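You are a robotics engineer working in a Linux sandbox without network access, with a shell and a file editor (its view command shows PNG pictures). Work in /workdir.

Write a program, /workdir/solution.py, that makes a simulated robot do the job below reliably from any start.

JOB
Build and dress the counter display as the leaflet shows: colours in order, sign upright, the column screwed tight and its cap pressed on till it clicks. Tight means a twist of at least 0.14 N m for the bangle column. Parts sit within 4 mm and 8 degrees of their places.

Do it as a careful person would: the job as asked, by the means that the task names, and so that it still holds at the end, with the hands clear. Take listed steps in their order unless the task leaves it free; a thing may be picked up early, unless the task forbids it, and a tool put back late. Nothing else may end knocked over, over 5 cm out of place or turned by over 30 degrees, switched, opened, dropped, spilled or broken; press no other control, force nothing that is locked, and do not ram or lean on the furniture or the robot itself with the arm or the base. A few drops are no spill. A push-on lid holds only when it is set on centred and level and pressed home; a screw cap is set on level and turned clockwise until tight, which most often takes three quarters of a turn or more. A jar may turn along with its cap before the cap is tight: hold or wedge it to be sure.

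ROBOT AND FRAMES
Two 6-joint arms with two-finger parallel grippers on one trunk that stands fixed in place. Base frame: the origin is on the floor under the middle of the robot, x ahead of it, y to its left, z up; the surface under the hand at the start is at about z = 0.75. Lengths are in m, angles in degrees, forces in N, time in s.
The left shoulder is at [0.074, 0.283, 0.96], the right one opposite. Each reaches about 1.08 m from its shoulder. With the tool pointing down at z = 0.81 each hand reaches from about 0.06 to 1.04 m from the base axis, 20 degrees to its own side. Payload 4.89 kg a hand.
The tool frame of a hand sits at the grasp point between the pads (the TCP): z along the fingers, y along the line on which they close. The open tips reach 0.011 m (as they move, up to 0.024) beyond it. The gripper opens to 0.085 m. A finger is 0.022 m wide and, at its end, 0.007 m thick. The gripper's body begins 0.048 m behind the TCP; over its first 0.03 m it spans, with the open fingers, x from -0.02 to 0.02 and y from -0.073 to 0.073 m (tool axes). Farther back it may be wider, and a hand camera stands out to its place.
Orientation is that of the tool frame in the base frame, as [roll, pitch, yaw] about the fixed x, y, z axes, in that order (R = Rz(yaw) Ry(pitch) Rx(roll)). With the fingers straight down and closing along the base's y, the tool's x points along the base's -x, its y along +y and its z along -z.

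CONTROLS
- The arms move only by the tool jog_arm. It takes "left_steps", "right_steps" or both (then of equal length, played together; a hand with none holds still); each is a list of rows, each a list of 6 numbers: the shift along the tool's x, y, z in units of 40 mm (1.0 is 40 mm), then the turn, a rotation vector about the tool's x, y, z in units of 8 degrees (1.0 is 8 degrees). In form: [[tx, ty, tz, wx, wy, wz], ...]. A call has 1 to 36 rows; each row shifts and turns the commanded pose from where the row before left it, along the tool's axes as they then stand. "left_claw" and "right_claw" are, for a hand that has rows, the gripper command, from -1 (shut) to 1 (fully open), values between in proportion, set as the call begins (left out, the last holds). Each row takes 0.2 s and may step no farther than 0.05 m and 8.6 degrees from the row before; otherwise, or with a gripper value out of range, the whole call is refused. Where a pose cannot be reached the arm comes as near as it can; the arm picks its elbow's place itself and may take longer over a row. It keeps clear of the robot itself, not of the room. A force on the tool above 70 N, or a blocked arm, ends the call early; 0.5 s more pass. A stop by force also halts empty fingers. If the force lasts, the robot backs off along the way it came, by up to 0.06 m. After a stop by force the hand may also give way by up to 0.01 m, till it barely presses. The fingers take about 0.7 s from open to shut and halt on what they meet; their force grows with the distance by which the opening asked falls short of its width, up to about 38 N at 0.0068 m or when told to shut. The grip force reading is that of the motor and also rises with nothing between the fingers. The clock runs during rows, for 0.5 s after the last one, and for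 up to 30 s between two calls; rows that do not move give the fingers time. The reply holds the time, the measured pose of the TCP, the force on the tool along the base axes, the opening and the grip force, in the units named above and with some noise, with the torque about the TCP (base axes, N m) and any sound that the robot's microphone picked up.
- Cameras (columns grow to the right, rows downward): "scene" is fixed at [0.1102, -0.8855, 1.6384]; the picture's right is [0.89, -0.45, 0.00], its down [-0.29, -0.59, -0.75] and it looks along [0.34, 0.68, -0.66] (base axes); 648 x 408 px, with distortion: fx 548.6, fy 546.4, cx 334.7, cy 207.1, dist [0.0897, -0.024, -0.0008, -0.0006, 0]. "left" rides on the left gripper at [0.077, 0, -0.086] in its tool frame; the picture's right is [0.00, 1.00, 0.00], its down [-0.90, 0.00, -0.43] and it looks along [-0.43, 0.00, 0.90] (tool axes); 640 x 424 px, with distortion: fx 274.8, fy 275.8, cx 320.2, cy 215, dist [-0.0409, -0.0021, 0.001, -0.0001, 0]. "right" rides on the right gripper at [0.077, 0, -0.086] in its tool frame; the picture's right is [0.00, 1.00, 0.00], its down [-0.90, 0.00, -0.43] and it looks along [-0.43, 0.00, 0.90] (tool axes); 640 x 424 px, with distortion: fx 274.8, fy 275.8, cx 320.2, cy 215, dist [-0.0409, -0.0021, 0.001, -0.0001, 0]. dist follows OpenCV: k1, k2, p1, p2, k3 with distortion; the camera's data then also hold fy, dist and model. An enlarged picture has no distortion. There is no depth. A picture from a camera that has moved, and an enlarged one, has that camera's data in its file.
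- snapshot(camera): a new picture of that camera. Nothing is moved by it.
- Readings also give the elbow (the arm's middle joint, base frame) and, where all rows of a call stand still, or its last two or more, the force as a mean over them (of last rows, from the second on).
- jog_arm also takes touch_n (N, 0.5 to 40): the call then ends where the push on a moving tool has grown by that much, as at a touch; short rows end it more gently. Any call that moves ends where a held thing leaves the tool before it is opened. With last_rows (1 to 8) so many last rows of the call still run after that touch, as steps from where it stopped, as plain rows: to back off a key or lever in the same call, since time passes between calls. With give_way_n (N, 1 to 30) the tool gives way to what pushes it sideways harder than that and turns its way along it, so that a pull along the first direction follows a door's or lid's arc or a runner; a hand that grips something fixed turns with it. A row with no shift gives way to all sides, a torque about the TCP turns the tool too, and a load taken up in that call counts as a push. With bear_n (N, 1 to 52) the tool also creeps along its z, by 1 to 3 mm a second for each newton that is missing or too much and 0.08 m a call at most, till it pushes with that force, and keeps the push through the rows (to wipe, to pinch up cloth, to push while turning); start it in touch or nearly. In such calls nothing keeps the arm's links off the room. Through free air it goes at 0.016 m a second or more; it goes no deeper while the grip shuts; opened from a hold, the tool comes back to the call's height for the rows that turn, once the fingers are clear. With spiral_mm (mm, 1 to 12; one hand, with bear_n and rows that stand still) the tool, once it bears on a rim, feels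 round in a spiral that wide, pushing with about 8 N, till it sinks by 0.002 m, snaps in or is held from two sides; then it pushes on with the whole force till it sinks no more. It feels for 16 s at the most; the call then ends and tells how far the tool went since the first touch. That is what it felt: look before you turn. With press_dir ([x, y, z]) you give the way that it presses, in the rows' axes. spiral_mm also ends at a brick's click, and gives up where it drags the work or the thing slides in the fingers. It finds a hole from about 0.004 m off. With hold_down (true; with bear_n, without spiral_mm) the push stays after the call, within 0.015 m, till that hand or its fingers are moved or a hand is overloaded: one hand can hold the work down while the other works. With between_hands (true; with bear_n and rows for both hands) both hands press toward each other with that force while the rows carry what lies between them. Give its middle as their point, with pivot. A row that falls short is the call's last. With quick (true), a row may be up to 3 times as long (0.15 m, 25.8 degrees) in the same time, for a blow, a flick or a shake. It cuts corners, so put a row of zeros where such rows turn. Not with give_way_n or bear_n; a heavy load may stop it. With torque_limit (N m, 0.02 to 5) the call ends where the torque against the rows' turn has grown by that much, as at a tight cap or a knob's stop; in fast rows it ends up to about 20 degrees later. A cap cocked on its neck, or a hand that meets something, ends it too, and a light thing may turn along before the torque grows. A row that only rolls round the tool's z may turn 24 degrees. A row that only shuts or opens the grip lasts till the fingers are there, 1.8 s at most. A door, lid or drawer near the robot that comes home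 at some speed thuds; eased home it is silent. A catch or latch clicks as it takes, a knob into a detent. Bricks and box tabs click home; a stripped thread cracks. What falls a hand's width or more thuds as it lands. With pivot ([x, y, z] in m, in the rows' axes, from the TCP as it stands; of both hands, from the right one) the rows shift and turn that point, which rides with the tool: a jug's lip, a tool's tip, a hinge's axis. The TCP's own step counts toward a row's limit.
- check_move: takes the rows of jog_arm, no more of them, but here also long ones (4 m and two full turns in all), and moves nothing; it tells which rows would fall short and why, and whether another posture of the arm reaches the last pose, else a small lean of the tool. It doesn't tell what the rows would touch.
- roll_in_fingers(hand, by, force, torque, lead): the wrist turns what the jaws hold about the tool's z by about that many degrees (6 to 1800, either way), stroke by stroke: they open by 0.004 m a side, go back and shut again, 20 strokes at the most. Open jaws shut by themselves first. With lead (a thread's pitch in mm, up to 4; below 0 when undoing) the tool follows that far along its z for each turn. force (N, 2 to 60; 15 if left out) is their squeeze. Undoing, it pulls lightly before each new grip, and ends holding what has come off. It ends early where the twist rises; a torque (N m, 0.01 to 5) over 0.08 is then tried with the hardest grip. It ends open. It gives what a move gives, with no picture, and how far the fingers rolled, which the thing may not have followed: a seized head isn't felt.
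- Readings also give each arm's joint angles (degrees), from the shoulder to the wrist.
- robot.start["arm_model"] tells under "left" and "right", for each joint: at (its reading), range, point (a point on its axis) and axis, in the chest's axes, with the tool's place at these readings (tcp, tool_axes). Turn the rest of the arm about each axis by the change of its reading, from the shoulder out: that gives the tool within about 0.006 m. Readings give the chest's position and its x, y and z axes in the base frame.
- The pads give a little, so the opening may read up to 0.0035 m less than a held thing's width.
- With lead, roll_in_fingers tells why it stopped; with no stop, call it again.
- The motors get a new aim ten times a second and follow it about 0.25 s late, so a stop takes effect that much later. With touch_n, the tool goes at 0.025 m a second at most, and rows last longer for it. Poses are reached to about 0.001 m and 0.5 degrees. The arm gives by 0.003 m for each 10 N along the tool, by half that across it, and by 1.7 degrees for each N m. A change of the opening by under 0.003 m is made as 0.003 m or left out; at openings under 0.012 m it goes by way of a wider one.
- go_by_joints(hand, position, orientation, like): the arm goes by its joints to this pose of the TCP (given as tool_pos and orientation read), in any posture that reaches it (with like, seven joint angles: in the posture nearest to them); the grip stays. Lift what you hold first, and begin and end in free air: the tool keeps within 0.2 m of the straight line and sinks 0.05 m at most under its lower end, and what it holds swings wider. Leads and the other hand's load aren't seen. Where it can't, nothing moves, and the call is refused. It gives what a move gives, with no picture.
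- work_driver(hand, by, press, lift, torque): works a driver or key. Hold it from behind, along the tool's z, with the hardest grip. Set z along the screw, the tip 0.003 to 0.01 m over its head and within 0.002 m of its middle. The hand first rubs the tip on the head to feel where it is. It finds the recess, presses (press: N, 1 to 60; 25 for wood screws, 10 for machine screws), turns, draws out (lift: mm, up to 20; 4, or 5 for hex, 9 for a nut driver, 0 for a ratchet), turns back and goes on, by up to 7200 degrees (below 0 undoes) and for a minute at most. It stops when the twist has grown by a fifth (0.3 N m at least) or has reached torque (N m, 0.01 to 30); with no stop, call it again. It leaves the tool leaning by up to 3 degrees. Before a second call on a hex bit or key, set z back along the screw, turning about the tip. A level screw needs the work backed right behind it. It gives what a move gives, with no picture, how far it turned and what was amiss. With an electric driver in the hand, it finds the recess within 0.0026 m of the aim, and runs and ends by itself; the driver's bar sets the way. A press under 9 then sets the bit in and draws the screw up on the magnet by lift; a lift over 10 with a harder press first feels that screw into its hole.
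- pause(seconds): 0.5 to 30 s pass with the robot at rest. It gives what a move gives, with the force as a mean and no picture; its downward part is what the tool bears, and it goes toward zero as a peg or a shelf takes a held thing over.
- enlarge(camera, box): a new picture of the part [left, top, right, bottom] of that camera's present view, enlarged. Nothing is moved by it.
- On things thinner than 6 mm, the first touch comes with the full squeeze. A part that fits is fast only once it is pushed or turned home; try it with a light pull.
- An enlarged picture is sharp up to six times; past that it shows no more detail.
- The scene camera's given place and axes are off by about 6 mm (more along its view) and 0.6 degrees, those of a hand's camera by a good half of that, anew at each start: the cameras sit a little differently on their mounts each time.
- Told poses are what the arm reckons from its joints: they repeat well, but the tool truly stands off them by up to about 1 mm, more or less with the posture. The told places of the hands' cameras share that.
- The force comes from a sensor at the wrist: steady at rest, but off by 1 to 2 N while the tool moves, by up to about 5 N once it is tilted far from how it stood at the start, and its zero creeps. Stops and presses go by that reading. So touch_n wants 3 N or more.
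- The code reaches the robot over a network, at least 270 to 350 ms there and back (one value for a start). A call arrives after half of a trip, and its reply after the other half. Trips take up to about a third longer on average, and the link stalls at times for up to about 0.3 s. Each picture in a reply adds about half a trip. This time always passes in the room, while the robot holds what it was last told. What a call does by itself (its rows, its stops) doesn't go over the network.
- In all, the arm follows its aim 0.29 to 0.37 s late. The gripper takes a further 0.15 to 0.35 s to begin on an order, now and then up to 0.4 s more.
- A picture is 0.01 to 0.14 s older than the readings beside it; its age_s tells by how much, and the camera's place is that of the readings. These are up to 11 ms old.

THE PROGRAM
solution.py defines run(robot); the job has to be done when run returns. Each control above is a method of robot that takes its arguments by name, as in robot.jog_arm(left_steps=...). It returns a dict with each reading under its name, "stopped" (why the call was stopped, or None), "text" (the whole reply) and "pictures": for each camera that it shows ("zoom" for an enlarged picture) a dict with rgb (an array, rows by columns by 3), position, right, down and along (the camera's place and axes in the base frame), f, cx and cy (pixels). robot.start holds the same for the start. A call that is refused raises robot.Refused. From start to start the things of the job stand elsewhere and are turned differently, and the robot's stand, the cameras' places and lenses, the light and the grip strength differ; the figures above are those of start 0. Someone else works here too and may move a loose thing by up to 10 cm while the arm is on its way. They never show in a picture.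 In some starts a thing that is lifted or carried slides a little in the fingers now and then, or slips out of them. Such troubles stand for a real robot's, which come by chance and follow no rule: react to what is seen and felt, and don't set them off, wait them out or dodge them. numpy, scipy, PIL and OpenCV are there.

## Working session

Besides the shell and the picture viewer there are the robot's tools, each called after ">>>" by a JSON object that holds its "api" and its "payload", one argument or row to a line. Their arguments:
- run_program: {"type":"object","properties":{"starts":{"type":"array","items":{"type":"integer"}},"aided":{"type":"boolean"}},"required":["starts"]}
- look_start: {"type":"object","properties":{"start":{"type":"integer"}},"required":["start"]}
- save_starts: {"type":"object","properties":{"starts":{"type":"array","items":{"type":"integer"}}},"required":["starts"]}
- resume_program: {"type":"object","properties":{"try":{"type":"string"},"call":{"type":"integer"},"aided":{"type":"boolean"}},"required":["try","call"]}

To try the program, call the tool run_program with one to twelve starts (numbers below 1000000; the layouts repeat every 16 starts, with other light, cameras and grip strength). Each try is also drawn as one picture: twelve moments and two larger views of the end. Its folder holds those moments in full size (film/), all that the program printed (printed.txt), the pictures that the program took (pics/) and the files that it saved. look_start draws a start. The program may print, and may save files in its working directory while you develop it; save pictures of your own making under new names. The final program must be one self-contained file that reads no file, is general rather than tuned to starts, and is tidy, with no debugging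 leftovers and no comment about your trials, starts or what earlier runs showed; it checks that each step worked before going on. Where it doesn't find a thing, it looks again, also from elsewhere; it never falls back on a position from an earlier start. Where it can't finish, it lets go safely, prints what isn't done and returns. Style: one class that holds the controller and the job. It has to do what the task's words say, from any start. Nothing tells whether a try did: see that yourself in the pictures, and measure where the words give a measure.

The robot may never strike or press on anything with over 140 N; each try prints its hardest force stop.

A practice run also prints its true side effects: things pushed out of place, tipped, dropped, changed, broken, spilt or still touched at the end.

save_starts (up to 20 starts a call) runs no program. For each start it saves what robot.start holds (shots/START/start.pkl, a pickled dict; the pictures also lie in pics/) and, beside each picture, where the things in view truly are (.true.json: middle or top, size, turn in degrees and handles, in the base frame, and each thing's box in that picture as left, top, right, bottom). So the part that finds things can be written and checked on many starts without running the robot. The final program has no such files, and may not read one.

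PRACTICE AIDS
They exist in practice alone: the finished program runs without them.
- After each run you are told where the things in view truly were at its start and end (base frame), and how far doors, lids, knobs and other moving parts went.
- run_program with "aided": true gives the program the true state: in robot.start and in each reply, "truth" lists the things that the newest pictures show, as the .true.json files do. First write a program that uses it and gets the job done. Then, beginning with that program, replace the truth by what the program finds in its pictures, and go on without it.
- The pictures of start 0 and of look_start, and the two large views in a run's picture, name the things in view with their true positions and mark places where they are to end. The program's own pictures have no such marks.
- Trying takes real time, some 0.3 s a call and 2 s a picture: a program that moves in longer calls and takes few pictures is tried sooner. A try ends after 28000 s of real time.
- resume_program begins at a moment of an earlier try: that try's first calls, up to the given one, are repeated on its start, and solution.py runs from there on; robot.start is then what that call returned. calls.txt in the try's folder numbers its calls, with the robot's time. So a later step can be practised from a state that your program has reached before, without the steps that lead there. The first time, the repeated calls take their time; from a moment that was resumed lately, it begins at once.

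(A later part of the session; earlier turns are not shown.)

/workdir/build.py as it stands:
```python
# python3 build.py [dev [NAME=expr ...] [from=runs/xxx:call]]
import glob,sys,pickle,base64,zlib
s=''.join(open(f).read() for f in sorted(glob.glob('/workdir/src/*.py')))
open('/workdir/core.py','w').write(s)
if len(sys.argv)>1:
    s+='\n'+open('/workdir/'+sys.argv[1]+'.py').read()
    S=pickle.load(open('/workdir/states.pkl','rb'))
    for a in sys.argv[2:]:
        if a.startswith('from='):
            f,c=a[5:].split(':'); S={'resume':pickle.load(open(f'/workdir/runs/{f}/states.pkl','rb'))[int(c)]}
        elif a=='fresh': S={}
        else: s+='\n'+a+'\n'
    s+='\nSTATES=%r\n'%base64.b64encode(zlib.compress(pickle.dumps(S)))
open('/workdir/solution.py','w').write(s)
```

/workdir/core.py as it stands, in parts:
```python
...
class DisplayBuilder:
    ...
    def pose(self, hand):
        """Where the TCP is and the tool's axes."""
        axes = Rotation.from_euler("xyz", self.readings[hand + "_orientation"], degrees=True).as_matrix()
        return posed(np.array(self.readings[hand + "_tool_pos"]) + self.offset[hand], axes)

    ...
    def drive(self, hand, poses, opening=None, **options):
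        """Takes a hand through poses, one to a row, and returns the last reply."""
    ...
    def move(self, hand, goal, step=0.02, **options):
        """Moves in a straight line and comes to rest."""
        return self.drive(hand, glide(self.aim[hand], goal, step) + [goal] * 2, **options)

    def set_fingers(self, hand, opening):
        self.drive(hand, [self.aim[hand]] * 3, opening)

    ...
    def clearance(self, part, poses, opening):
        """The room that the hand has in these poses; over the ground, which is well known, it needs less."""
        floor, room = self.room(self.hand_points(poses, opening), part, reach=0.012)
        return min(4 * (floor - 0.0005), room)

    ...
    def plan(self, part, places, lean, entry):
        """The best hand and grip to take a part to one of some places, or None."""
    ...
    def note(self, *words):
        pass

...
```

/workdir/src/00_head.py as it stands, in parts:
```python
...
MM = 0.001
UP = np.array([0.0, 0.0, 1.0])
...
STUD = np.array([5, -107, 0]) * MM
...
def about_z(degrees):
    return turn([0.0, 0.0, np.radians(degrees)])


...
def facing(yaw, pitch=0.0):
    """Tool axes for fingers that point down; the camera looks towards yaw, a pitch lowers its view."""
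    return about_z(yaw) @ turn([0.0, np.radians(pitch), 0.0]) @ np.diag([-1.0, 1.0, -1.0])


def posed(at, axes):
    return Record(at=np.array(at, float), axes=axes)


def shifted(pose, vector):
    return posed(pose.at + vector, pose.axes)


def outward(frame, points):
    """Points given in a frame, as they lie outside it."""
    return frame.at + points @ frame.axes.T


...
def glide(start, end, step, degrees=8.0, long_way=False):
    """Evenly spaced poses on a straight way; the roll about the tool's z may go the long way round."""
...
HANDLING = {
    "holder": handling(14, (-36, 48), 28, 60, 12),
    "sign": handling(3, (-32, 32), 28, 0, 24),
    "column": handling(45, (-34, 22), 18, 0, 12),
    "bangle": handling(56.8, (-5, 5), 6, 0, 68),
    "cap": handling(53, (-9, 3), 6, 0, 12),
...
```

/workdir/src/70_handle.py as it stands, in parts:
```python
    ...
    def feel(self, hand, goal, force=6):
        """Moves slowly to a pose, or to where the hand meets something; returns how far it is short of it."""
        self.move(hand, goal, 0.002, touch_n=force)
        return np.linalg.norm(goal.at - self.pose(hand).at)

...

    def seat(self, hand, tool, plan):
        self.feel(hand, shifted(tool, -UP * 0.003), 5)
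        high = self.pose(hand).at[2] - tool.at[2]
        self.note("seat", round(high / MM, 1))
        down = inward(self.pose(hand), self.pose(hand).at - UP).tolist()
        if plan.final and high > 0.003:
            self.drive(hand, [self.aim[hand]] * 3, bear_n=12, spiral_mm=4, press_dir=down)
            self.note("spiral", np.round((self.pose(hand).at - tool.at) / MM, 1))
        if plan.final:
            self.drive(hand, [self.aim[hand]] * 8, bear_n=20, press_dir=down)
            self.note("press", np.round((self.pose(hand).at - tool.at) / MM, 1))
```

>>> {"api": "resume_program", "payload": {
  "try": "011_start16",
  "call": 68,
  "aided": true
}}

```text
start 16: the program ran to its end; ended at 286 s after 44 calls; force stops 0; side effects: display sign is still touched; picture: runs/013_start16/film.png
truly, at the start (base frame, m): short ring post middle [0.754, 0.304, 0.788], turned 121.0 degrees; resin ring middle [0.695, 0.44, 0.755], turned 180.0 degrees; medium ring post middle [0.784, 0.223, 0.766], turned 24.0 degrees; resin ring middle [0.517, 0.189, 0.767], turned -147.0 degrees; tall ring post middle [0.527, 0.34, 0.802], turned -154.0 degrees; resin ring middle [0.634, 0.43, 0.761], turned 22.0 degrees; medium ring post middle [0.758, 0.106, 0.795], turned -136.0 degrees; resin ring middle [0.414, 0.203, 0.755], turned -84.0 degrees; short ring post middle [0.66, 0.251, 0.79], turned -90.0 degrees; resin ring middle [0.778, 0.413, 0.755], turned -86.0 degrees; sign holder middle [0.66, 0.37, 0.812], turned -90.0 degrees; sign holder middle [0.66, 0.31, 0.812], turned -90.0 degrees; display sign middle [0.495, 0.05, 0.794], turned -90.0 degrees; small resin bangle middle [0.62, -0.26, 0.769], turned -90.0 degrees; small resin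 bangle middle [0.461, -0.165, 0.769], turned -129.0 degrees; small resin bangle middle [0.54, -0.302, 0.769], turned 76.0 degrees
truly, at the end (base frame, m): short ring post middle [0.754, 0.304, 0.788], turned 121.0 degrees; resin ring middle [0.695, 0.44, 0.755], turned 180.0 degrees; medium ring post middle [0.784, 0.223, 0.766], turned 24.0 degrees; resin ring middle [0.517, 0.189, 0.767], turned -147.0 degrees; tall ring post middle [0.527, 0.34, 0.802], turned -154.0 degrees; resin ring middle [0.634, 0.43, 0.761], turned 22.0 degrees; medium ring post middle [0.758, 0.106, 0.795], turned -136.0 degrees; resin ring middle [0.414, 0.203, 0.755], turned -84.0 degrees; short ring post middle [0.66, 0.251, 0.79], turned -90.0 degrees; resin ring middle [0.778, 0.413, 0.755], turned -86.0 degrees; sign holder middle [0.693, 0.009, 0.818], turned -90.0 degrees; sign holder middle [0.692, 0.166, 0.818], turned 91.0 degrees; display sign middle [0.697, 0.089, 0.877], turned -89.0 degrees; small resin bangle middle [0.62, -0.26, 0.769], turned -90.0 degrees; small resin bangle middle [0.461, -0.165, 0.769], turned -129.0 degrees; small resin bangle middle [0.54, -0.302, 0.769], turned 76.0 degrees
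73 inspect column white s0.25 tilt90.0 moved[-20.63   8.38  -0.45] None
83 inspect column white s0.90 tilt90.1 moved[-0.27  0.3  -0.52] err[-0.7   0.3   0.02] t90
85 last column white s0.85 tilt90.1 moved[ 0.31 -0.35  0.01] err[-0.38 -0.05  0.04] t90
91 holes [False False False False False False False] []
92 held column white s0.33 tilt0.9  None [ 0.2  -0.32  0.09] [-0.3  0.4  0.3]
94 seat 0.5
100 inspect column white s0.86 tilt0.1 moved[ 0.6   0.15 -0.43] None
102 last column white s0.86 tilt0.0 moved[-0.04 -0.07  0.01] None
108 holes [False False False False False False False] []
109 held column white s0.72 tilt0.5  None [-0.57 -0.29  0.48] [ 0.2  0.4 -0. ]
feel 0.006950724231288228 [649.83 -57.27 823.21] [650.03 -57.03 818.27] 110
['time_s: 276.6', 'right_tool_pos: [0.6503, -0.0573, 0.823]', 'right_orientation: [180.0, 0.0, -130.1]', 'right_force: [0.5, -0.2, -0.2]', 'right_mean force: [0.27, -0.13, -0.08]', 'right_moment: [0.03, 0.09, 0.0]', 'right_opening: 0.0663', 'right_gripper_force: 0.1', 'right_joint angles: [20.4, 38.1, 0.0, 87.8, 125.9, 90.0, -29.5]', 'right_elbow: [0.3031, -0.322, 1.295]', 'fingers rolled: 40.0', 'strokes: 1']
['time_s: 285.3', 'right_tool_pos: [0.6505, -0.0581, 0.8225]', 'right_orientation: [-180.0, -0.1, 130.0]', 'right_force: [-0.1, -0.5, -0.4]', 'right_mean force: [-0.1, -0.48, -0.46]', 'right_moment: [0.05, 0.01, 0.01]', 'right_opening: 0.0663', 'right_gripper_force: 0.0', 'right_joint angles: [20.3, 38.1, 0.0, 87.8, 125.8, 89.9, 70.3]', 'right_elbow: [0.3031, -0.322, 1.295]', 'fingers rolled: 100.0', 'strokes: 2']
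calls 112 cpu 7 time 285.3
```

```bash
cd /workdir && cat > solution.py <<'E'
import re
def run(robot):
    n=[110]
    def jog(rows,**k):
        r=robot.jog_arm(right_steps=rows,**k); n[0]+=1
        extra=[l for l in r['text'].split('\n') if not re.match(r'(time_s|left|right|stopped in|chest|truth|\s*$)',l)]
        if 'bear_n' in k or r['stopped'] or extra: print(n[0],r['right_tool_pos'],r['right_orientation'][2],r['right_force'],r['right_moment'][2],r['right_opening'],(r['stopped'] or '')[30:110],extra)
        return r
    Z=[0]*6
    def roll(d,step=10): m=max(1,round(abs(d)/step)); return [[0,0,0,0,0,d/m/8]]*m
    yaw=lambda r:(r['right_orientation'][2]+360)%360-180
    for s in range(7):
        r=jog([Z]*3,right_claw=0.3)
        r=jog(roll(yaw(r)-105,20)+[Z])
        r=jog([Z]*3,right_claw=-0.2)
        for k in range(3):
            r=jog(roll(36,4),bear_n=6,torque_limit=0.15)
            if r['stopped']: break
        if r['stopped']: break
    for k in range(3):
        r=jog([Z]*3); print(r['right_moment'])
        r=jog(roll(3,1)); print(yaw(r),r['right_moment'],r['right_force'],r['right_tool_pos'],r['text'][-80:])
    r=jog([Z]*3,right_claw=0.3); print(r['right_moment'])
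    jog([[0,0,-.5,0,0,0]]*4)
E
```

```text
(no output)
```

>>> {"api": "resume_program", "payload": {
  "try": "013_start16",
  "call": 110,
  "aided": true
}}

```text
start 16: the program ran to its end; ended at 390 s after 50 calls; force stops 0; side effects: none; picture: runs/014_start16/film.png
truly, at the start (base frame, m): short ring post middle [0.754, 0.304, 0.788], turned 121.0 degrees; resin ring middle [0.695, 0.44, 0.755], turned 180.0 degrees; medium ring post middle [0.784, 0.223, 0.766], turned 24.0 degrees; resin ring middle [0.517, 0.189, 0.767], turned -147.0 degrees; tall ring post middle [0.527, 0.34, 0.802], turned -154.0 degrees; resin ring middle [0.634, 0.43, 0.761], turned 22.0 degrees; medium ring post middle [0.758, 0.106, 0.795], turned -136.0 degrees; resin ring middle [0.414, 0.203, 0.755], turned -84.0 degrees; short ring post middle [0.66, 0.251, 0.79], turned -90.0 degrees; resin ring middle [0.778, 0.413, 0.755], turned -86.0 degrees; sign holder middle [0.66, 0.37, 0.812], turned -90.0 degrees; sign holder middle [0.66, 0.31, 0.812], turned -90.0 degrees; display sign middle [0.495, 0.05, 0.794], turned -90.0 degrees; small resin bangle middle [0.62, -0.26, 0.769], turned -90.0 degrees; small resin bangle middle [0.461, -0.165, 0.769], turned -129.0 degrees; small resin bangle middle [0.54, -0.302, 0.769], turned 76.0 degrees
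truly, at the end (base frame, m): short ring post middle [0.754, 0.304, 0.788], turned 121.0 degrees; resin ring middle [0.695, 0.44, 0.755], turned 180.0 degrees; medium ring post middle [0.785, 0.223, 0.766], turned 24.0 degrees; resin ring middle [0.517, 0.189, 0.767], turned -147.0 degrees; tall ring post middle [0.527, 0.34, 0.802], turned -154.0 degrees; resin ring middle [0.634, 0.43, 0.761], turned 22.0 degrees; medium ring post middle [0.758, 0.106, 0.795], turned -136.0 degrees; resin ring middle [0.414, 0.203, 0.755], turned -84.0 degrees; short ring post middle [0.66, 0.251, 0.79], turned -90.0 degrees; resin ring middle [0.778, 0.413, 0.755], turned -86.0 degrees; sign holder middle [0.691, 0.009, 0.818], turned -90.0 degrees; sign holder middle [0.691, 0.166, 0.818], turned 90.0 degrees; display sign middle [0.691, 0.087, 0.876], turned -90.0 degrees; small resin bangle middle [0.62, -0.26, 0.769], turned -90.0 degrees; small resin bangle middle [0.461, -0.165, 0.769], turned -129.0 degrees; small resin bangle middle [0.54, -0.302, 0.769], turned 76.0 degrees
114 [0.6504, -0.0572, 0.8229] -110.7 [-1.7, -1.3, 6.1] 0.03 0.0446  []
115 [0.6507, -0.0574, 0.8228] -147.0 [-1.7, -1.1, 5.9] 0.05 0.0446  []
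116 [0.6507, -0.0579, 0.8226] 177.4 [-1.7, -1.3, 6.4] 0.03 0.0446  []
120 [0.6503, -0.0576, 0.8201] -111.1 [-2.3, -1.4, 5.8] 0.04 0.0446  []
121 [0.6504, -0.0577, 0.8199] -147.0 [-2.2, -0.7, 6.2] 0.04 0.0446  []
122 [0.6505, -0.0577, 0.8198] 176.9 [-3.0, -1.4, 5.9] 0.04 0.0446  []
126 [0.6506, -0.0576, 0.8164] -111.0 [-1.6, -1.3, 5.6] 0.06 0.0446  []
127 [0.6505, -0.0576, 0.8163] -146.7 [-1.3, -2.1, 5.5] 0.03 0.0446  []
128 [0.6505, -0.0575, 0.8162] 177.2 [-2.4, -1.5, 5.3] 0.03 0.0446  []
132 [0.6506, -0.0575, 0.8131] -111.1 [-2.0, -1.0, 6.7] 0.03 0.0449  []
133 [0.6506, -0.0575, 0.813] -147.2 [-1.0, -1.2, 4.1] 0.02 0.0449  []
134 [0.6506, -0.0574, 0.8129] 176.8 [-1.6, -0.7, 6.6] 0.04 0.0449  []
138 [0.6507, -0.0575, 0.8099] -110.9 [-2.2, -0.3, 6.0] 0.03 0.0446  []
139 [0.6507, -0.0575, 0.8098] -146.7 [-1.8, -0.7, 5.9] 0.03 0.0446  []
140 [0.6508, -0.0575, 0.8097] 177.1 [-1.3, -1.0, 6.5] 0.04 0.0446  []
144 [0.6506, -0.0576, 0.8072] -110.9 [-2.3, -1.5, 6.7] 0.04 0.0469  []
145 [0.6506, -0.0575, 0.8071] -147.1 [-1.7, -1.0, 6.4] 0.03 0.0469  []
146 [0.6506, -0.0574, 0.8071] 177.0 [-2.1, -1.1, 6.1] 0.03 0.0469  []
150 [0.651, -0.0574, 0.8045] -110.8 [-0.9, -0.6, 6.4] 0.04 0.0502  []
151 [0.651, -0.0574, 0.8044] -146.9 [1.0, -2.3, 5.8] 0.05 0.0502  []
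152 [0.6509, -0.0575, 0.8043] 177.1 [-0.4, 0.0, 7.4] 0.05 0.0502  []
[-0.32, 0.13, 0.03]
-6.0 [0.03, 0.07, 0.06] [-1.0, -0.7, 6.5] [0.6509, -0.0575, 0.8043] 01, 0.96]
chest axes: [[1.0, 0.0, 0.0002], [0.0, 1.0, 0.0], [-0.0002, 0.0, 1.0]]
[0.02, 0.02, 0.04]
-8.899999999999977 [-0.2, 0.22, 0.05] [-0.6, -1.8, 8.8] [0.6508, -0.0575, 0.8043] 01, 0.96]
chest axes: [[1.0, 0.0, 0.0001], [0.0, 1.0, 0.0], [-0.0001, 0.0, 1.0]]
[-0.16, 0.1, 0.03]
-12.100000000000023 [-0.24, 0.19, 0.04] [-1.9, -0.2, 7.6] [0.6507, -0.0576, 0.8043] 01, 0.96]
chest axes: [[1.0, 0.0, 0.0001], [0.0, 1.0, 0.0], [-0.0001, 0.0, 1.0]]
[0.02, 0.0, 0.01]
```

```bash
cd /workdir && cat > solution.py <<'E'
import re
def run(robot):
    n=[110]; V=[True]
    def jog(rows,**k):
        r=robot.jog_arm(right_steps=rows,**k); n[0]+=1
        extra=[l for l in r['text'].split('\n') if not re.match(r'(time_s|left|right|stopped in|chest|truth|\s*$)',l)]
        if V[0] or 'bear_n' in k or r['stopped'] or extra: print(n[0],r['right_tool_pos'][2],r['right_orientation'][2],r['right_force'][2],r['right_moment'][2],r['right_opening'],(r['stopped'] or '')[30:110],extra)
        return r
    Z=[0]*6
    def roll(d,step=10,dz=0): m=max(1,round(abs(d)/step)); return [[0,0,dz/.04/m,0,0,d/m/8]]*m
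    yaw=lambda r:(r['right_orientation'][2]+360)%360-180
    z=0.8232
    for s in range(20):
        V[0]=s<2
        r=jog([Z]*3,right_claw=0.3)
        r=jog(roll(yaw(r)-105,20,r['right_tool_pos'][2]-z)+[Z])
        r=jog([Z]*3,right_claw=-0.2)
        r=jog(roll(108,4),bear_n=6,torque_limit=0.15); z-=0.0003
        if r['stopped']: break
    V[0]=True
    for k in range(3):
        r=jog([Z]*3)
        r=jog(roll(3,1))
    r=jog([Z]*3,right_claw=0.3)
    jog([[0,0,-.5,0,0,0]]*4)
E
```

```text
(no output)
```

>>> {"api": "resume_program", "payload": {
  "try": "013_start16",
  "call": 110,
  "aided": true
}}

```text
start 16: the program ran to its end; ended at 415 s after 48 calls; force stops 0; side effects: none; picture: runs/015_start16/film.png
truly, at the start (base frame, m): short ring post middle [0.754, 0.304, 0.788], turned 121.0 degrees; resin ring middle [0.695, 0.44, 0.755], turned 180.0 degrees; medium ring post middle [0.784, 0.223, 0.766], turned 24.0 degrees; resin ring middle [0.517, 0.189, 0.767], turned -147.0 degrees; tall ring post middle [0.527, 0.34, 0.802], turned -154.0 degrees; resin ring middle [0.634, 0.43, 0.761], turned 22.0 degrees; medium ring post middle [0.758, 0.106, 0.795], turned -136.0 degrees; resin ring middle [0.414, 0.203, 0.755], turned -84.0 degrees; short ring post middle [0.66, 0.251, 0.79], turned -90.0 degrees; resin ring middle [0.778, 0.413, 0.755], turned -86.0 degrees; sign holder middle [0.66, 0.37, 0.812], turned -90.0 degrees; sign holder middle [0.66, 0.31, 0.812], turned -90.0 degrees; display sign middle [0.495, 0.05, 0.794], turned -90.0 degrees; small resin bangle middle [0.62, -0.26, 0.769], turned -90.0 degrees; small resin bangle middle [0.461, -0.165, 0.769], turned -129.0 degrees; small resin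 bangle middle [0.54, -0.302, 0.769], turned 76.0 degrees
truly, at the end (base frame, m): short ring post middle [0.754, 0.304, 0.788], turned 121.0 degrees; resin ring middle [0.695, 0.44, 0.755], turned 180.0 degrees; medium ring post middle [0.785, 0.223, 0.766], turned 24.0 degrees; resin ring middle [0.517, 0.189, 0.767], turned -147.0 degrees; tall ring post middle [0.527, 0.34, 0.802], turned -154.0 degrees; resin ring middle [0.634, 0.43, 0.761], turned 22.0 degrees; medium ring post middle [0.758, 0.106, 0.795], turned -136.0 degrees; resin ring middle [0.414, 0.203, 0.755], turned -84.0 degrees; short ring post middle [0.66, 0.251, 0.79], turned -90.0 degrees; resin ring middle [0.778, 0.413, 0.755], turned -86.0 degrees; sign holder middle [0.691, 0.009, 0.818], turned -90.0 degrees; sign holder middle [0.691, 0.166, 0.818], turned 90.0 degrees; display sign middle [0.691, 0.087, 0.876], turned -90.0 degrees; small resin bangle middle [0.62, -0.26, 0.769], turned -90.0 degrees; small resin bangle middle [0.461, -0.165, 0.769], turned -129.0 degrees; small resin bangle middle [0.54, -0.302, 0.769], turned 76.0 degrees
111 0.823 -90.1 -0.7 0.01 0.0551  []
112 0.8229 -74.9 -0.2 0.04 0.0554  []
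113 0.8231 -74.9 0.3 0.02 0.0446  []
114 0.8231 177.2 6.4 0.05 0.0446  []
115 0.8231 177.1 0.0 0.02 0.0551  []
116 0.82 -74.8 -0.1 0.01 0.0551  []
117 0.8202 -74.9 0.4 0.02 0.0446  []
118 0.8198 177.3 5.1 0.05 0.0446  []
122 0.8186 176.7 5.6 0.03 0.0449  []
126 0.8183 177.2 5.7 0.04 0.0446  []
130 0.8184 176.9 5.3 0.04 0.0449  []
134 0.8182 177.0 7.7 0.04 0.0446  []
138 0.8172 177.1 5.3 0.05 0.0446  []
142 0.8174 177.1 6.2 0.03 0.0449  []
146 0.8173 177.1 6.3 0.04 0.0449  []
150 0.8175 -169.4 0.3 -0.17 0.0449 : the torque grew by the amount asked; the commanded pose is now the measured on []
151 0.8175 -169.3 -0.5 -0.17 0.0449  []
152 0.8175 -171.7 -0.3 0.18 0.0449  []
153 0.8175 -171.7 -0.3 0.18 0.0449  []
154 0.8174 -174.5 -0.1 0.2 0.0449  []
155 0.8174 -174.5 0.2 0.18 0.0449  []
156 0.8174 -177.6 -0.5 0.23 0.0449  []
157 0.8174 -178.1 -0.2 -0.01 0.0554  []
158 0.8967 -178.1 -0.7 -0.01 0.0554  []
```

```bash
cd /workdir && grep -E '^#(17|18|19|40|41|42|62|63|64) ' runs/011_start16/trace.txt | cut -c1-200; cat > solution.py <<'E'
import re
def run(robot):
    n=[156]
    def jog(rows,**k):
        r=robot.jog_arm(right_steps=rows,**k); n[0]+=1
        extra=[l for l in r['text'].split('\n') if not re.match(r'(time_s|left|right|stopped in|chest|truth|\s*$)',l)]
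        print(n[0],r['right_tool_pos'],r['right_orientation'][2],r['right_force'],r['right_moment'][2],r['right_opening'],(r['stopped'] or '')[30:110],extra)
        return r
    Z=[0]*6
    def roll(d,step=10,dz=0): m=max(1,round(abs(d)/step)); return [[0,0,dz/.04/m,0,0,d/m/8]]*m
    yaw=lambda r:(r['right_orientation'][2]+360)%360-180
    r=jog([Z]*3,right_claw=0.3); r=jog(roll(yaw(r)-105,20)+[Z]); r=jog([Z]*3,right_claw=-0.2)
    for k in range(14):
        r=jog(roll(7,2)+[Z])
    r=jog([Z]*3,right_claw=0.3)
    jog([[0,0,-.5,0,0,0]]*4)
E
```

```text
#17 jog_arm left 8 {'bear_n': 20, 'press_dir': [-0.0, -0.0, 1.0]} p=[0.6903, 0.1651, 0.8232] F=[-4.8, 1.3, 18.5] M=[0.03, 0.19, 0.0] w=0.0139 g=38.5 None ["left joints allow a turn about the tool's z 
#18 jog_arm left 3 {'left_claw': -0.25} p=[0.6902, 0.1651, 0.8233] F=[-0.3, -0.3, 0.7] M=[0.06, -0.05, 0.01] w=0.0317 g=0.1 None ["left joints allow a turn about the tool's z of: [90.0, -250.0]"]
#19 jog_arm left 8 {} p=[0.6901, 0.1654, 0.86] F=[-0.5, -0.7, -0.3] M=[0.1, -0.07, -0.01] w=0.0317 g=0.1 None ["left joints allow a turn about the tool's z of: [90.0, -250.0]"]
#40 jog_arm left 8 {'bear_n': 20, 'press_dir': [0.0, -0.01, 1.0]} p=[0.6898, 0.0086, 0.8225] F=[-4.2, 1.5, 19.1] M=[0.15, 0.21, 0.03] w=0.0139 g=33.7 None ["left joints allow a turn about the tool's z
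#41 jog_arm left 3 {'left_claw': -0.25} p=[0.6897, 0.0087, 0.8225] F=[-0.6, -0.7, 0.4] M=[0.1, -0.09, 0.03] w=0.0317 g=0.0 None ["left joints allow a turn about the tool's z of: [190.0, -150.0]"]
#42 jog_arm left 8 {} p=[0.6899, 0.0086, 0.8583] F=[0.1, -0.4, -0.7] M=[0.08, 0.01, 0.0] w=0.0317 g=0.1 None ["left joints allow a turn about the tool's z of: [190.0, -150.0]"]
#62 jog_arm left 8 {'bear_n': 20, 'press_dir': [0.0, -0.01, 1.0]} p=[0.6898, 0.087, 0.8831] F=[-2.7, 0.7, 20.1] M=[-0.01, 0.01, -0.02] w=0.0026 g=37.4 None ["left joints allow a turn about the tool's 
#63 jog_arm left 3 {'left_claw': -0.51} p=[0.6897, 0.087, 0.8832] F=[-0.6, 0.2, 0.2] M=[-0.04, -0.09, 0.01] w=0.0208 g=0.0 None ["left joints allow a turn about the tool's z of: [100.0, -240.0]"]
#64 jog_arm left 8 {} p=[0.6886, 0.0871, 0.9186] F=[-0.5, -0.1, -0.5] M=[0.01, -0.08, -0.01] w=0.0208 g=0.1 None ["left joints allow a turn about the tool's z of: [100.0, -240.0]"]
```

>>> {"api": "resume_program", "payload": {
  "try": "015_start16",
  "call": 156,
  "aided": true
}}

```text
start 16: the program ran to its end; ended at 451 s after 19 calls; force stops 0; side effects: none; picture: runs/016_start16/film.png
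truly, at the start (base frame, m): short ring post middle [0.754, 0.304, 0.788], turned 121.0 degrees; resin ring middle [0.695, 0.44, 0.755], turned 180.0 degrees; medium ring post middle [0.784, 0.223, 0.766], turned 24.0 degrees; resin ring middle [0.517, 0.189, 0.767], turned -147.0 degrees; tall ring post middle [0.527, 0.34, 0.802], turned -154.0 degrees; resin ring middle [0.634, 0.43, 0.761], turned 22.0 degrees; medium ring post middle [0.758, 0.106, 0.795], turned -136.0 degrees; resin ring middle [0.414, 0.203, 0.755], turned -84.0 degrees; short ring post middle [0.66, 0.251, 0.79], turned -90.0 degrees; resin ring middle [0.778, 0.413, 0.755], turned -86.0 degrees; sign holder middle [0.66, 0.37, 0.812], turned -90.0 degrees; sign holder middle [0.66, 0.31, 0.812], turned -90.0 degrees; display sign middle [0.495, 0.05, 0.794], turned -90.0 degrees; small resin bangle middle [0.62, -0.26, 0.769], turned -90.0 degrees; small resin bangle middle [0.461, -0.165, 0.769], turned -129.0 degrees; small resin bangle middle [0.54, -0.302, 0.769], turned 76.0 degrees
truly, at the end (base frame, m): short ring post middle [0.754, 0.304, 0.788], turned 121.0 degrees; resin ring middle [0.695, 0.44, 0.755], turned 180.0 degrees; medium ring post middle [0.786, 0.223, 0.766], turned 24.0 degrees; resin ring middle [0.517, 0.189, 0.767], turned -147.0 degrees; tall ring post middle [0.527, 0.34, 0.802], turned -154.0 degrees; resin ring middle [0.634, 0.43, 0.761], turned 22.0 degrees; resin ring middle [0.414, 0.203, 0.755], turned -84.0 degrees; short ring post middle [0.66, 0.251, 0.79], turned -90.0 degrees; resin ring middle [0.778, 0.413, 0.755], turned -86.0 degrees; sign holder middle [0.719, -0.095, 0.818], turned -178.0 degrees; sign holder middle [0.876, -0.089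, 0.818], turned 2.0 degrees; display sign middle [0.797, -0.092, 0.876], turned -178.0 degrees; small resin bangle middle [0.62, -0.26, 0.769], turned -90.0 degrees; small resin bangle middle [0.461, -0.165, 0.769], turned -129.0 degrees; small resin bangle middle [0.54, -0.302, 0.769], turned 76.0 degrees; small resin bangle middle [0.62, -0.165, 0.769], turned -90.0 degrees
157 [0.6508, -0.0573, 0.8173] -178.1 [-0.8, -0.5, -0.8] 0.0 0.0554  []
158 [0.6507, -0.0572, 0.8174] -74.8 [-0.1, 0.1, -0.2] 0.01 0.0554  []
159 [0.6507, -0.0572, 0.8176] -74.8 [0.1, -0.1, 0.2] 0.0 0.0449  []
160 [0.6507, -0.0572, 0.8176] -81.3 [0.2, 0.2, -0.3] 0.26 0.0449  []
161 [0.6512, -0.0574, 0.8175] -88.1 [0.2, -0.1, -0.6] 0.49 0.0449  []
162 [0.651, -0.0573, 0.8175] -94.6 [-0.9, -0.4, -0.7] 0.59 0.0449  []
163 [0.6508, -0.0568, 0.8175] -101.2 [-0.7, -0.2, -0.6] 0.92 0.0449  []
164 [0.6512, -0.0569, 0.8175] -108.6 [-1.2, 0.8, -0.5] 0.64 0.0449  []
165 [0.6508, -0.0569, 0.8176] -115.7 [-2.5, 1.4, -1.1] 0.62 0.0449  []
166 [0.6505, -0.0571, 0.8176] -122.5 [-1.5, 0.8, -0.5] 0.64 0.0449  []
167 [0.6508, -0.0566, 0.8176] -129.2 [-0.9, 4.1, -0.5] 0.9 0.0449  []
168 [0.6506, -0.057, 0.8176] -136.4 [-1.8, 2.8, -0.8] 0.72 0.0449  []
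169 [0.6509, -0.0568, 0.8176] -143.6 [-1.8, 2.2, -0.5] 0.67 0.0449  []
170 [0.6507, -0.0566, 0.8176] -150.7 [-1.5, 3.0, -0.8] 0.75 0.0449  []
171 [0.6506, -0.0565, 0.8178] -157.6 [-1.4, 2.8, -0.3] 0.68 0.0449  []
172 [0.6508, -0.0569, 0.8177] -164.5 [0.4, 2.4, -0.3] 0.64 0.0449  []
173 [0.6513, -0.0564, 0.8178] -171.8 [0.2, 3.2, 0.1] 0.65 0.0449  []
174 [0.6513, -0.0564, 0.8178] -171.8 [-0.6, -1.1, -0.3] 0.02 0.0554  []
175 [0.6504, -0.0575, 0.8974] -172.8 [-0.7, -0.5, -0.1] 0.01 0.0554  []
```

```bash
cd /workdir
python3 - <<'E'
s=open('/workdir/src/70_handle.py').read()
a=s.index('    def seat(')
s=s[:a]+'''    def seat(self, hand, tool, plan):
        kind = self.held.part.kind
        self.feel(hand, shifted(tool, -UP * 0.003), 5)
        high = self.pose(hand).at[2] - tool.at[2]
        self.note("seat", round(high / MM, 1))
        if not plan.final:
            return
        down = (-UP @ self.pose(hand).axes).tolist()
        if high > (0.008 if kind in ("column", "cap") else 0.003) and kind not in ("ring", "bangle"):
            self.drive(hand, [self.aim[hand]] * 3, bear_n=10, spiral_mm=4, press_dir=down)
            self.note("spiral", np.round((self.pose(hand).at - tool.at) / MM, 1))
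        if kind == "column":
            self.screw(hand)
        elif kind == "cap":
            reply = self.drive(hand, [self.aim[hand]] * 15, bear_n=48)
            self.note("cap", np.round((self.pose(hand).at - tool.at) / MM, 1))
        elif kind not in ("ring", "bangle"):
            self.feel(hand, shifted(self.aim[hand], -UP * 0.012), 14)
            self.note("press", np.round((self.pose(hand).at - tool.at) / MM, 1))

    def screw(self, hand):
        """Turns the column clockwise, in strokes that keep the hand off the sign, until it is tight."""
        part, width = self.held.part, HANDLING["column"].width
        at = np.r_[outward(self.base, STUD)[:2], self.pose(hand).at[2]]
        yaws = np.arange(130, -131, -5)
        runs, _ = ndimage.label([self.clearance(part, [posed(at, facing(yaw))], width + 0.01) > 0.007 for yaw in yaws])
        first, *_, last = yaws[runs == np.bincount(runs)[1:].argmax() + 1][:28]
        self.note("sector", first, last)
        for stroke in range(30):
            self.set_fingers(hand, width + 0.01)
            self.move(hand, posed(at + UP * 0.002, facing(first)))
            self.move(hand, posed(at, facing(first)))
            slack = self.readings[hand + "_moment"][2]
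            self.set_fingers(hand, width - 0.01)
            reply = self.drive(hand, glide(self.aim[hand], posed(at, facing(last)), 0.01, 4), bear_n=5, torque_limit=0.12)
            at[2] = max(self.pose(hand).at[2], at[2] - 0.001)
            if reply["stopped"]:
                for _ in range(12):
                    self.move(hand, posed(self.aim[hand].at, self.aim[hand].axes @ about_z(2)))
                    twist = self.readings[hand + "_moment"][2] - slack
                    self.note("twist", stroke, round(twist, 2))
                    if twist >= 0.22:
                        return True
        return False
'''
open('/workdir/src/70_handle.py','w').write(s)
E
python3 build.py dev_job from=011_start16:68; python3 -c "import solution"
```

```text
(no output)
```

>>> {"api": "resume_program", "payload": {
  "try": "011_start16",
  "call": 68,
  "aided": true
}}

```text
start 16: the program ran to its end; ended at 868 s after 301 calls; force stops 0; side effects: none; picture: runs/017_start16/film.png
truly, at the start (base frame, m): short ring post middle [0.754, 0.304, 0.788], turned 121.0 degrees; resin ring middle [0.695, 0.44, 0.755], turned 180.0 degrees; medium ring post middle [0.784, 0.223, 0.766], turned 24.0 degrees; resin ring middle [0.517, 0.189, 0.767], turned -147.0 degrees; tall ring post middle [0.527, 0.34, 0.802], turned -154.0 degrees; resin ring middle [0.634, 0.43, 0.761], turned 22.0 degrees; medium ring post middle [0.758, 0.106, 0.795], turned -136.0 degrees; resin ring middle [0.414, 0.203, 0.755], turned -84.0 degrees; short ring post middle [0.66, 0.251, 0.79], turned -90.0 degrees; resin ring middle [0.778, 0.413, 0.755], turned -86.0 degrees; sign holder middle [0.66, 0.37, 0.812], turned -90.0 degrees; sign holder middle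 [0.66, 0.31, 0.812], turned -90.0 degrees; display sign middle [0.495, 0.05, 0.794], turned -90.0 degrees; small resin bangle middle [0.62, -0.26, 0.769], turned -90.0 degrees; small resin bangle middle [0.461, -0.165, 0.769], turned -129.0 degrees; small resin bangle middle [0.54, -0.302, 0.769], turned 76.0 degrees
truly, at the end (base frame, m): short ring post middle [0.753, 0.304, 0.788], turned 121.0 degrees; resin ring middle [0.695, 0.44, 0.755], turned 180.0 degrees; medium ring post middle [0.786, 0.223, 0.766], turned 24.0 degrees; resin ring middle [0.516, 0.189, 0.767], turned -147.0 degrees; tall ring post middle [0.526, 0.34, 0.802], turned -154.0 degrees; resin ring middle [0.634, 0.431, 0.761], turned 22.0 degrees; medium ring post middle [0.757, 0.106, 0.795], turned -136.0 degrees; resin ring middle [0.414, 0.203, 0.755], turned -84.0 degrees; short ring post middle [0.659, 0.251, 0.79], turned -90.0 degrees; resin ring middle [0.778, 0.413, 0.755], turned -86.0 degrees; sign holder middle [0.69, 0.006, 0.818], turned -90.0 degrees; sign holder middle [0.689, 0.162, 0.818], turned 91.0 degrees; display sign middle [0.69, 0.086, 0.876], turned -90.0 degrees; small resin bangle middle [0.649, -0.06, 0.789], turned -159.0 degrees; small resin bangle middle [0.461, -0.165, 0.769], turned -129.0 degrees; small resin bangle middle [0.54, -0.302, 0.769], turned 76.0 degrees
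68 ==== step 3 ('column', 'white') call 68
73 inspect column white s0.25 tilt90.0 moved[-20.63   8.38  -0.45] None
83 inspect column white s0.90 tilt90.1 moved[-0.19  0.28 -0.53] err[-0.74  0.25  0.06] t90
83 off [ 48.2 -94.7 -31. ] 90.1
85 last column white s0.85 tilt90.1 moved[ 0.19 -0.27  0.01] err[-0.55 -0.02  0.08] t90
91 holes [False False False False False False False] []
92 held column white s0.33 tilt0.8  None [ 0.14 -0.34  0.01] [-0.1  0.2  0.1]
94 seat 0.2
100 inspect column white s0.84 tilt0.1 moved[ 0.43  0.23 -0.1 ] None
100 off [-144.1    8.   -20. ] 0.0
102 last column white s0.86 tilt0.0 moved[ 0.02 -0.18  0.01] None
108 holes [False False  True  True  True False False] [[-0.57, -0.1], [-0.64, -0.27], [-0.69, -0.22]]
109 held column white s0.77 tilt1.0  None [-0.31 -0.29  0.37] [-0.2  0.5 -0. ]
111 seat 10.2
112 spiral [-9.6 -5.6  4. ]
112 sector 115 75
248 twist 26 0.15
249 twist 26 0.15
250 twist 26 0.17
251 twist 26 0.2
252 twist 26 0.2
253 twist 26 0.23
259 inspect column white s0.68 tilt0.3 moved[-0.72 -3.64 -6.49] None
259 off [ 0.7 -3.7 -0. ] 0.0
259 ==== step 4 ('bangle', 'teal') call 259
264 inspect bangle teal s0.79 tilt1.7 moved[-0.93  0.48  0.2 ] err[-0.49  0.34  0.2 ] t0
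264 off [ -29.9 -202.4  -20. ] 0.0
266 last bangle teal s0.74 tilt0.0 moved[ 0.27 -0.19  0.01] err[-0.22  0.15  0.01] t0
272 holes [False False False False  True False False] [[0.36, -2.68]]
273 held bangle teal s0.70 tilt2.0  err[-0.27  1.12  1.11] t0 [ 1.1  -0.19 -1.  ] [-0.2 -2.   0. ]
276 seat -3.1
278 inspect bangle teal s0.00 tilt0.1 moved[0. 0. 0.] None
Traceback (most recent call last):
  File "solution.py", line 1385, in run
    out[r.n]=d.dump(k); d.say('==== step',k,step[:2],'call',r.n); d.install(*step)
                                                                  ~~~~~~~~~^^^^^^^
  File "solution.py", line 1311, in install
    part = self.locate(kind, colour, goal.at)
  File "solution.py", line 1164, in locate
    raise RuntimeError(f"the {colour} {kind} is not to be found")
RuntimeError: the teal bangle is not to be found

calls 369 cpu 16 time 867.0
```

```bash
cd /workdir && grep -E '^#(10[5-9]|11[0-9]|12[0-2]|24[0-9]|25[0-9]|27[0-9]|28[0-9]|36[0-9]) ' runs/017_start16/trace.txt | sed 's/jog_arm //; s/the commanded.*//' | cut -c1-230; python3 pv.py 017_start16 92 100 109 259 264 273 278
```

```text
#105 right 3 {'right_claw': -0.18} p=[0.5061, -0.0482, 0.7985] F=[-0.9, 0.1, -0.1] M=[-0.04, -0.08, 0.02] w=0.0449 g=34.8  []
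#106 right 8 {} p=[0.5059, -0.0483, 0.8288] F=[-0.2, 0.2, -1.6] M=[-0.05, -0.03, 0.0] w=0.0449 g=34.8  []
#107 right 14 {} p=[0.6502, -0.0566, 0.8427] F=[-0.6, -0.2, -0.9] M=[0.01, -0.07, 0.01] w=0.0449 g=35.1  []
#110 right 4 {} p=[0.6502, -0.0566, 0.835] F=[-0.5, -0.3, -1.1] M=[0.03, -0.06, 0.02] w=0.0449 g=35.1  []
#111 right 12 {'touch_n': 5} p=[0.6498, -0.0573, 0.8287] F=[-0.1, -1.0, -1.6] M=[-0.02, 0.02, 0.02] w=0.0449 g=34.6 stopped in row 6 (right hand): the force on the tool changed by as much as was asked; 
#112 right 3 {'bear_n': 10, 'spiral_mm': 4, 'press_dir': [0.01, 0.0, 1.0]} p=[0.6399, -0.0628, 0.8225] F=[3.7, -7.7, 8.4] M=[-0.18, -0.05, 0.03] w=0.0449 g=34.9  ['the right tool went since the first touch: [-0.0096, -0.0052, -0.0
#113 right 3 {'right_claw': 0.29} p=[0.6398, -0.0626, 0.8226] F=[0.6, 0.2, -0.3] M=[-0.04, 0.1, 0.01] w=0.0554 g=0.0  []
#114 right 17 {} p=[0.6456, -0.0542, 0.8191] F=[-4.4, -0.2, 0.2] M=[0.0, 0.04, -0.09] w=0.0561 g=2.1  []
#115 right 3 {} p=[0.6505, -0.0575, 0.822] F=[-3.8, 0.2, -1.8] M=[-0.01, -0.09, -0.04] w=0.0554 g=0.6  []
#116 right 3 {'right_claw': -0.18} p=[0.6509, -0.0579, 0.8239] F=[-1.2, -1.0, 2.6] M=[-0.25, 0.04, -0.02] w=0.0446 g=36.3  []
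#117 right 11 {'bear_n': 5, 'torque_limit': 0.12} p=[0.6519, -0.0575, 0.8235] F=[1.2, -3.5, 5.9] M=[0.07, 0.05, 0.04] w=0.0446 g=37.1  []
#118 right 3 {'right_claw': 0.29} p=[0.6519, -0.0575, 0.8236] F=[-0.7, -0.2, -0.5] M=[0.02, -0.06, 0.0] w=0.0551 g=0.0  []
#119 right 7 {} p=[0.6473, -0.0565, 0.822] F=[-0.2, 0.0, -1.4] M=[0.0, -0.02, 0.0] w=0.0551 g=0.0  []
#120 right 3 {} p=[0.6494, -0.0569, 0.8237] F=[-0.5, 0.5, -0.8] M=[-0.09, -0.06, 0.0] w=0.0551 g=0.1  []
#121 right 3 {'right_claw': -0.18} p=[0.6487, -0.0572, 0.8239] F=[-2.9, -1.8, 0.1] M=[0.0, 0.06, -0.01] w=0.0449 g=35.2  []
#122 right 10 {'bear_n': 5, 'torque_limit': 0.12} p=[0.6521, -0.0571, 0.8235] F=[4.6, -1.6, 3.7] M=[-0.02, 0.13, 0.07] w=0.0449 g=35.2  []
#240 right 3 {} p=[0.6498, -0.0572, 0.8255] F=[-0.5, -0.2, -0.7] M=[0.0, -0.06, 0.01] w=0.0554 g=0.1  []
#241 right 3 {'right_claw': -0.18} p=[0.6494, -0.0574, 0.8258] F=[-1.9, -1.2, 0.0] M=[-0.04, 0.07, 0.0] w=0.0449 g=34.7  []
#242 right 10 {'bear_n': 5, 'torque_limit': 0.12} p=[0.6516, -0.0573, 0.8254] F=[5.1, -1.9, 4.2] M=[0.03, 0.21, 0.04] w=0.0449 g=35.2  []
#243 right 3 {'right_claw': 0.29} p=[0.6516, -0.0573, 0.8255] F=[0.2, -0.7, -0.5] M=[0.08, 0.04, -0.01] w=0.0554 g=0.1  []
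#244 right 7 {} p=[0.6479, -0.057, 0.8243] F=[-0.2, -0.4, -0.9] M=[0.04, -0.01, 0.0] w=0.0554 g=0.0  []
#245 right 3 {} p=[0.6487, -0.0575, 0.8252] F=[0.5, -0.8, -1.0] M=[0.1, 0.07, -0.01] w=0.0554 g=0.0  []
#246 right 3 {'right_claw': -0.18} p=[0.649, -0.0574, 0.8255] F=[1.4, -0.1, 0.2] M=[0.09, -0.01, 0.0] w=0.0449 g=37.9  []
#247 right 10 {'bear_n': 5, 'torque_limit': 0.12} p=[0.6505, -0.0572, 0.8256] F=[0.9, 0.3, 0.5] M=[0.02, 0.0, -0.11] w=0.0449 g=38.2 stopped in row 8 (right hand): the torque grew by the amount asked; 
#248 right 3 {} p=[0.6505, -0.0572, 0.8256] F=[0.5, -0.9, -0.5] M=[0.09, 0.02, 0.14] w=0.0449 g=38.1  []
#249 right 3 {} p=[0.6506, -0.0572, 0.8256] F=[0.8, -0.8, -0.1] M=[0.09, 0.02, 0.14] w=0.0449 g=38.1  []
#250 right 3 {} p=[0.6508, -0.0572, 0.8256] F=[0.4, -0.9, -0.5] M=[0.09, -0.03, 0.16] w=0.0449 g=38.6  []
#251 right 3 {} p=[0.6509, -0.0572, 0.8255] F=[-0.1, -1.3, -0.2] M=[0.14, -0.04, 0.19] w=0.0449 g=38.2  []
#252 right 3 {} p=[0.651, -0.0572, 0.8255] F=[0.2, -1.0, -0.7] M=[0.11, -0.02, 0.19] w=0.0449 g=37.6  []
#253 right 3 {} p=[0.651, -0.0572, 0.8255] F=[2.9, -2.1, -1.2] M=[0.08, 0.05, 0.22] w=0.0449 g=38.2  []
#254 right 3 {'right_claw': 0.48} p=[0.6505, -0.057, 0.8253] F=[-0.4, -0.7, -1.1] M=[0.08, -0.05, -0.02] w=0.0637 g=0.1  []
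#255 right 8 {} p=[0.65, -0.0573, 0.8709] F=[0.2, -0.6, -0.5] M=[0.07, 0.04, -0.01] w=0.0637 g=0.0  []
#256 right 8 {'right_claw': 1.0} p=[0.6326, -0.0719, 0.9052] F=[0.2, -1.2, -1.3] M=[0.17, 0.02, 0.03] w=0.0851 g=0.1  []
#258 right 10 {'right_claw': 1.0} p=[0.6285, -0.0491, 0.905] F=[0.1, -0.5, -1.6] M=[0.02, -0.03, 0.03] w=0.0851 g=0.0  []
#270 right 8 {} p=[0.6197, -0.2592, 0.8157] F=[0.3, -1.3, -1.4] M=[0.16, 0.05, -0.01] w=0.0571 g=36.7  []
#271 right 17 {} p=[0.6494, -0.0567, 0.8881] F=[0.3, -1.4, -1.0] M=[0.18, 0.04, -0.01] w=0.0571 g=36.8  []
#274 right 4 {} p=[0.6499, -0.0595, 0.8808] F=[-0.3, -0.9, -0.6] M=[0.13, -0.03, 0.0] w=0.0571 g=35.4  []
#275 right 36 {'touch_n': 5} p=[0.6491, -0.0596, 0.8093] F=[0.7, -1.3, -0.3] M=[0.15, 0.05, 0.01] w=0.0571 g=36.2  []
#276 right 4 {'touch_n': 5} p=[0.6491, -0.0596, 0.8059] F=[0.3, -1.2, 2.1] M=[0.05, 0.13, 0.0] w=0.0571 g=37.1  []
#277 right 3 {'right_claw': 0.76} p=[0.6489, -0.0596, 0.8048] F=[-0.2, -1.2, 0.1] M=[0.17, -0.02, 0.0] w=0.0749 g=0.1  []
#278 right 8 {} p=[0.6493, -0.0591, 0.8497] F=[-0.2, -1.2, -0.4] M=[0.13, -0.02, -0.01] w=0.0749 g=0.1  []
#279 right 30 {'right_claw': 1.0} p=[0.6565, -0.1046, 0.9366] F=[-0.1, -0.8, -0.1] M=[0.1, -0.01, 0.0] w=0.0848 g=0.0  []
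#281 right 15 {'right_claw': 1.0} p=[0.602, -0.0585, 0.9367] F=[0.2, -1.0, -0.7] M=[0.14, 0.03, 0.0] w=0.0848 g=0.0  []
#283 right 15 {'right_claw': 1.0} p=[0.6565, -0.0133, 0.9372] F=[-0.2, -1.0, -0.8] M=[0.12, -0.02, -0.01] w=0.0848 g=0.1  []
#285 right 15 {'right_claw': 1.0} p=[0.3493, -0.3582, 1.0998] F=[0.3, -0.7, -0.6] M=[0.08, 0.05, -0.01] w=0.0848 g=0.2  []
#286 left 9 {'left_claw': 1.0} p=[0.5006, 0.1505, 0.9429] F=[-0.3, 0.2, -0.5] M=[-0.01, -0.01, 0.0] w=0.0848 g=0.0  []
#288 left 8 {'left_claw': 1.0} p=[0.5005, 0.3803, 0.9428] F=[-0.3, -0.8, -0.5] M=[0.12, -0.01, -0.03] w=0.0848 g=0.1  []
#360 right 7 {'right_claw': 1.0} p=[0.5562, -0.206, 0.9284] F=[0.4, -0.6, 0.4] M=[0.07, 0.05, -0.02] w=0.0848 g=0.0  []
#362 right 25 {'right_claw': 1.0} p=[0.4622, -0.122, 0.9345] F=[0.2, -1.0, -0.8] M=[0.15, 0.02, 0.01] w=0.0848 g=0.0  []
#364 right 9 {'right_claw': 1.0} p=[0.7315, -0.1405, 0.9338] F=[-0.1, -1.2, -0.6] M=[0.15, -0.03, -0.01] w=0.0848 g=0.0  []
#366 right 11 {'right_claw': 1.0} p=[0.7449, -0.0687, 0.9413] F=[-0.3, -0.9, -0.2] M=[0.12, -0.05, 0.0] w=0.0848 g=0.1  []
#368 right 8 {'right_claw': 1.0} p=[0.7206, -0.3044, 0.9387] F=[0.3, -0.4, -0.8] M=[0.04, 0.05, -0.01] w=0.0848 g=0.1  []
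```

View /workdir/v/a.png

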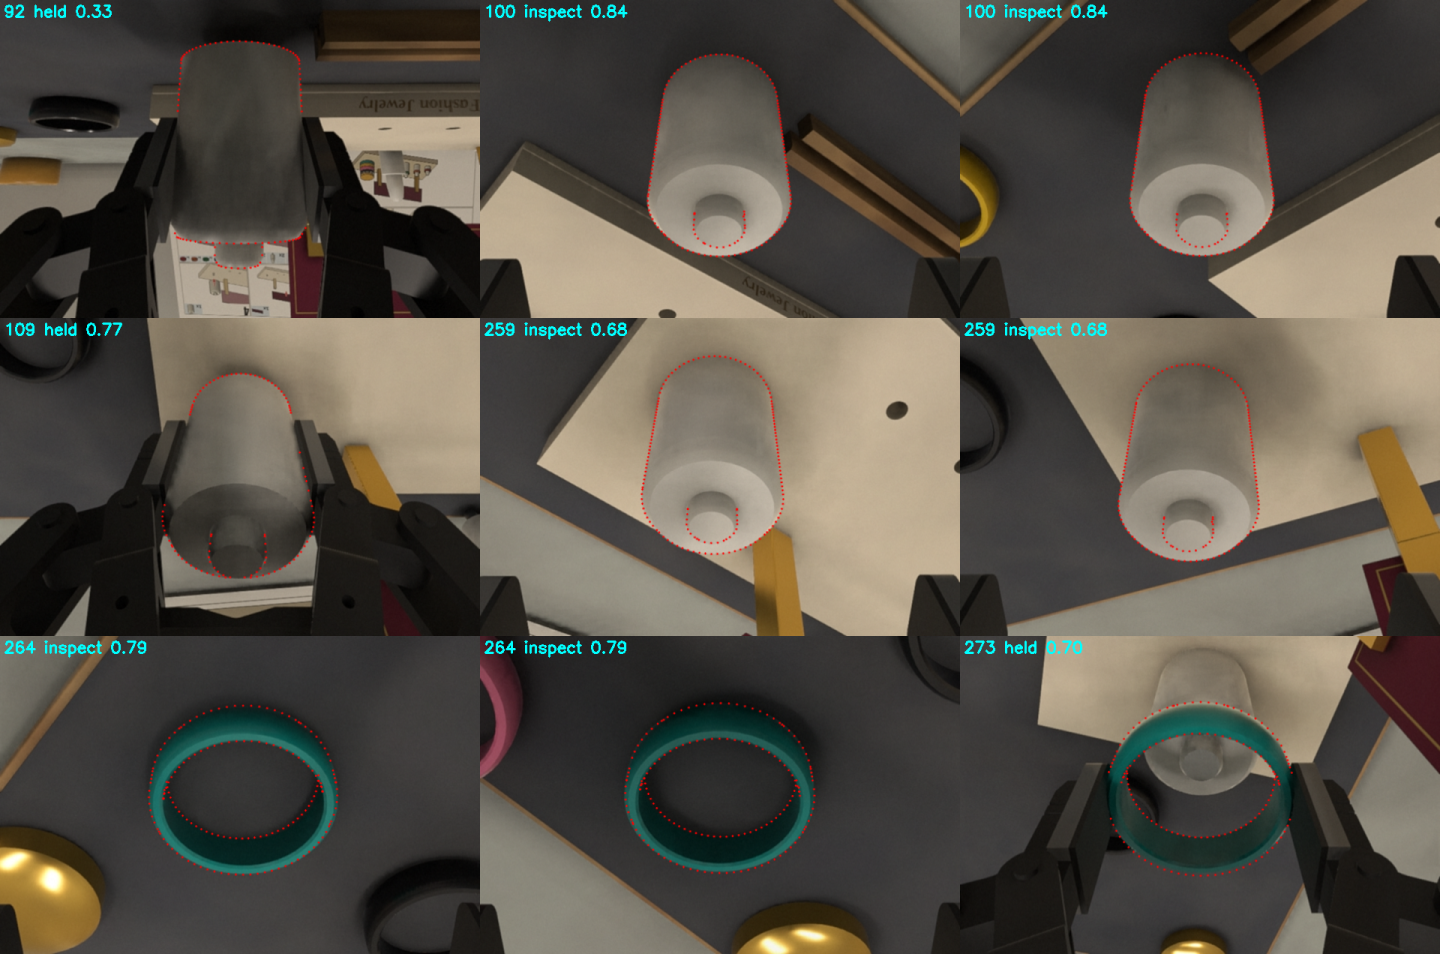

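```bash
cd /workdir && grep -E '^#112 ' runs/017_start16/trace.txt | cut -c200-700; python3 -c "
from PIL import Image
i=Image.open('runs/016_start16/film.png'); print(i.size)"; ls runs/016_start16/film
```

```text
he first touch: [-0.0096, -0.0052, -0.0001]']
(1280, 1000)
00_266s.png
01_282s.png
02_297s.png
03_315s.png
04_335s.png
05_353s.png
06_353s.png
07_375s.png
08_395s.png
09_417s.png
10_440s.png
11_451s.png
```

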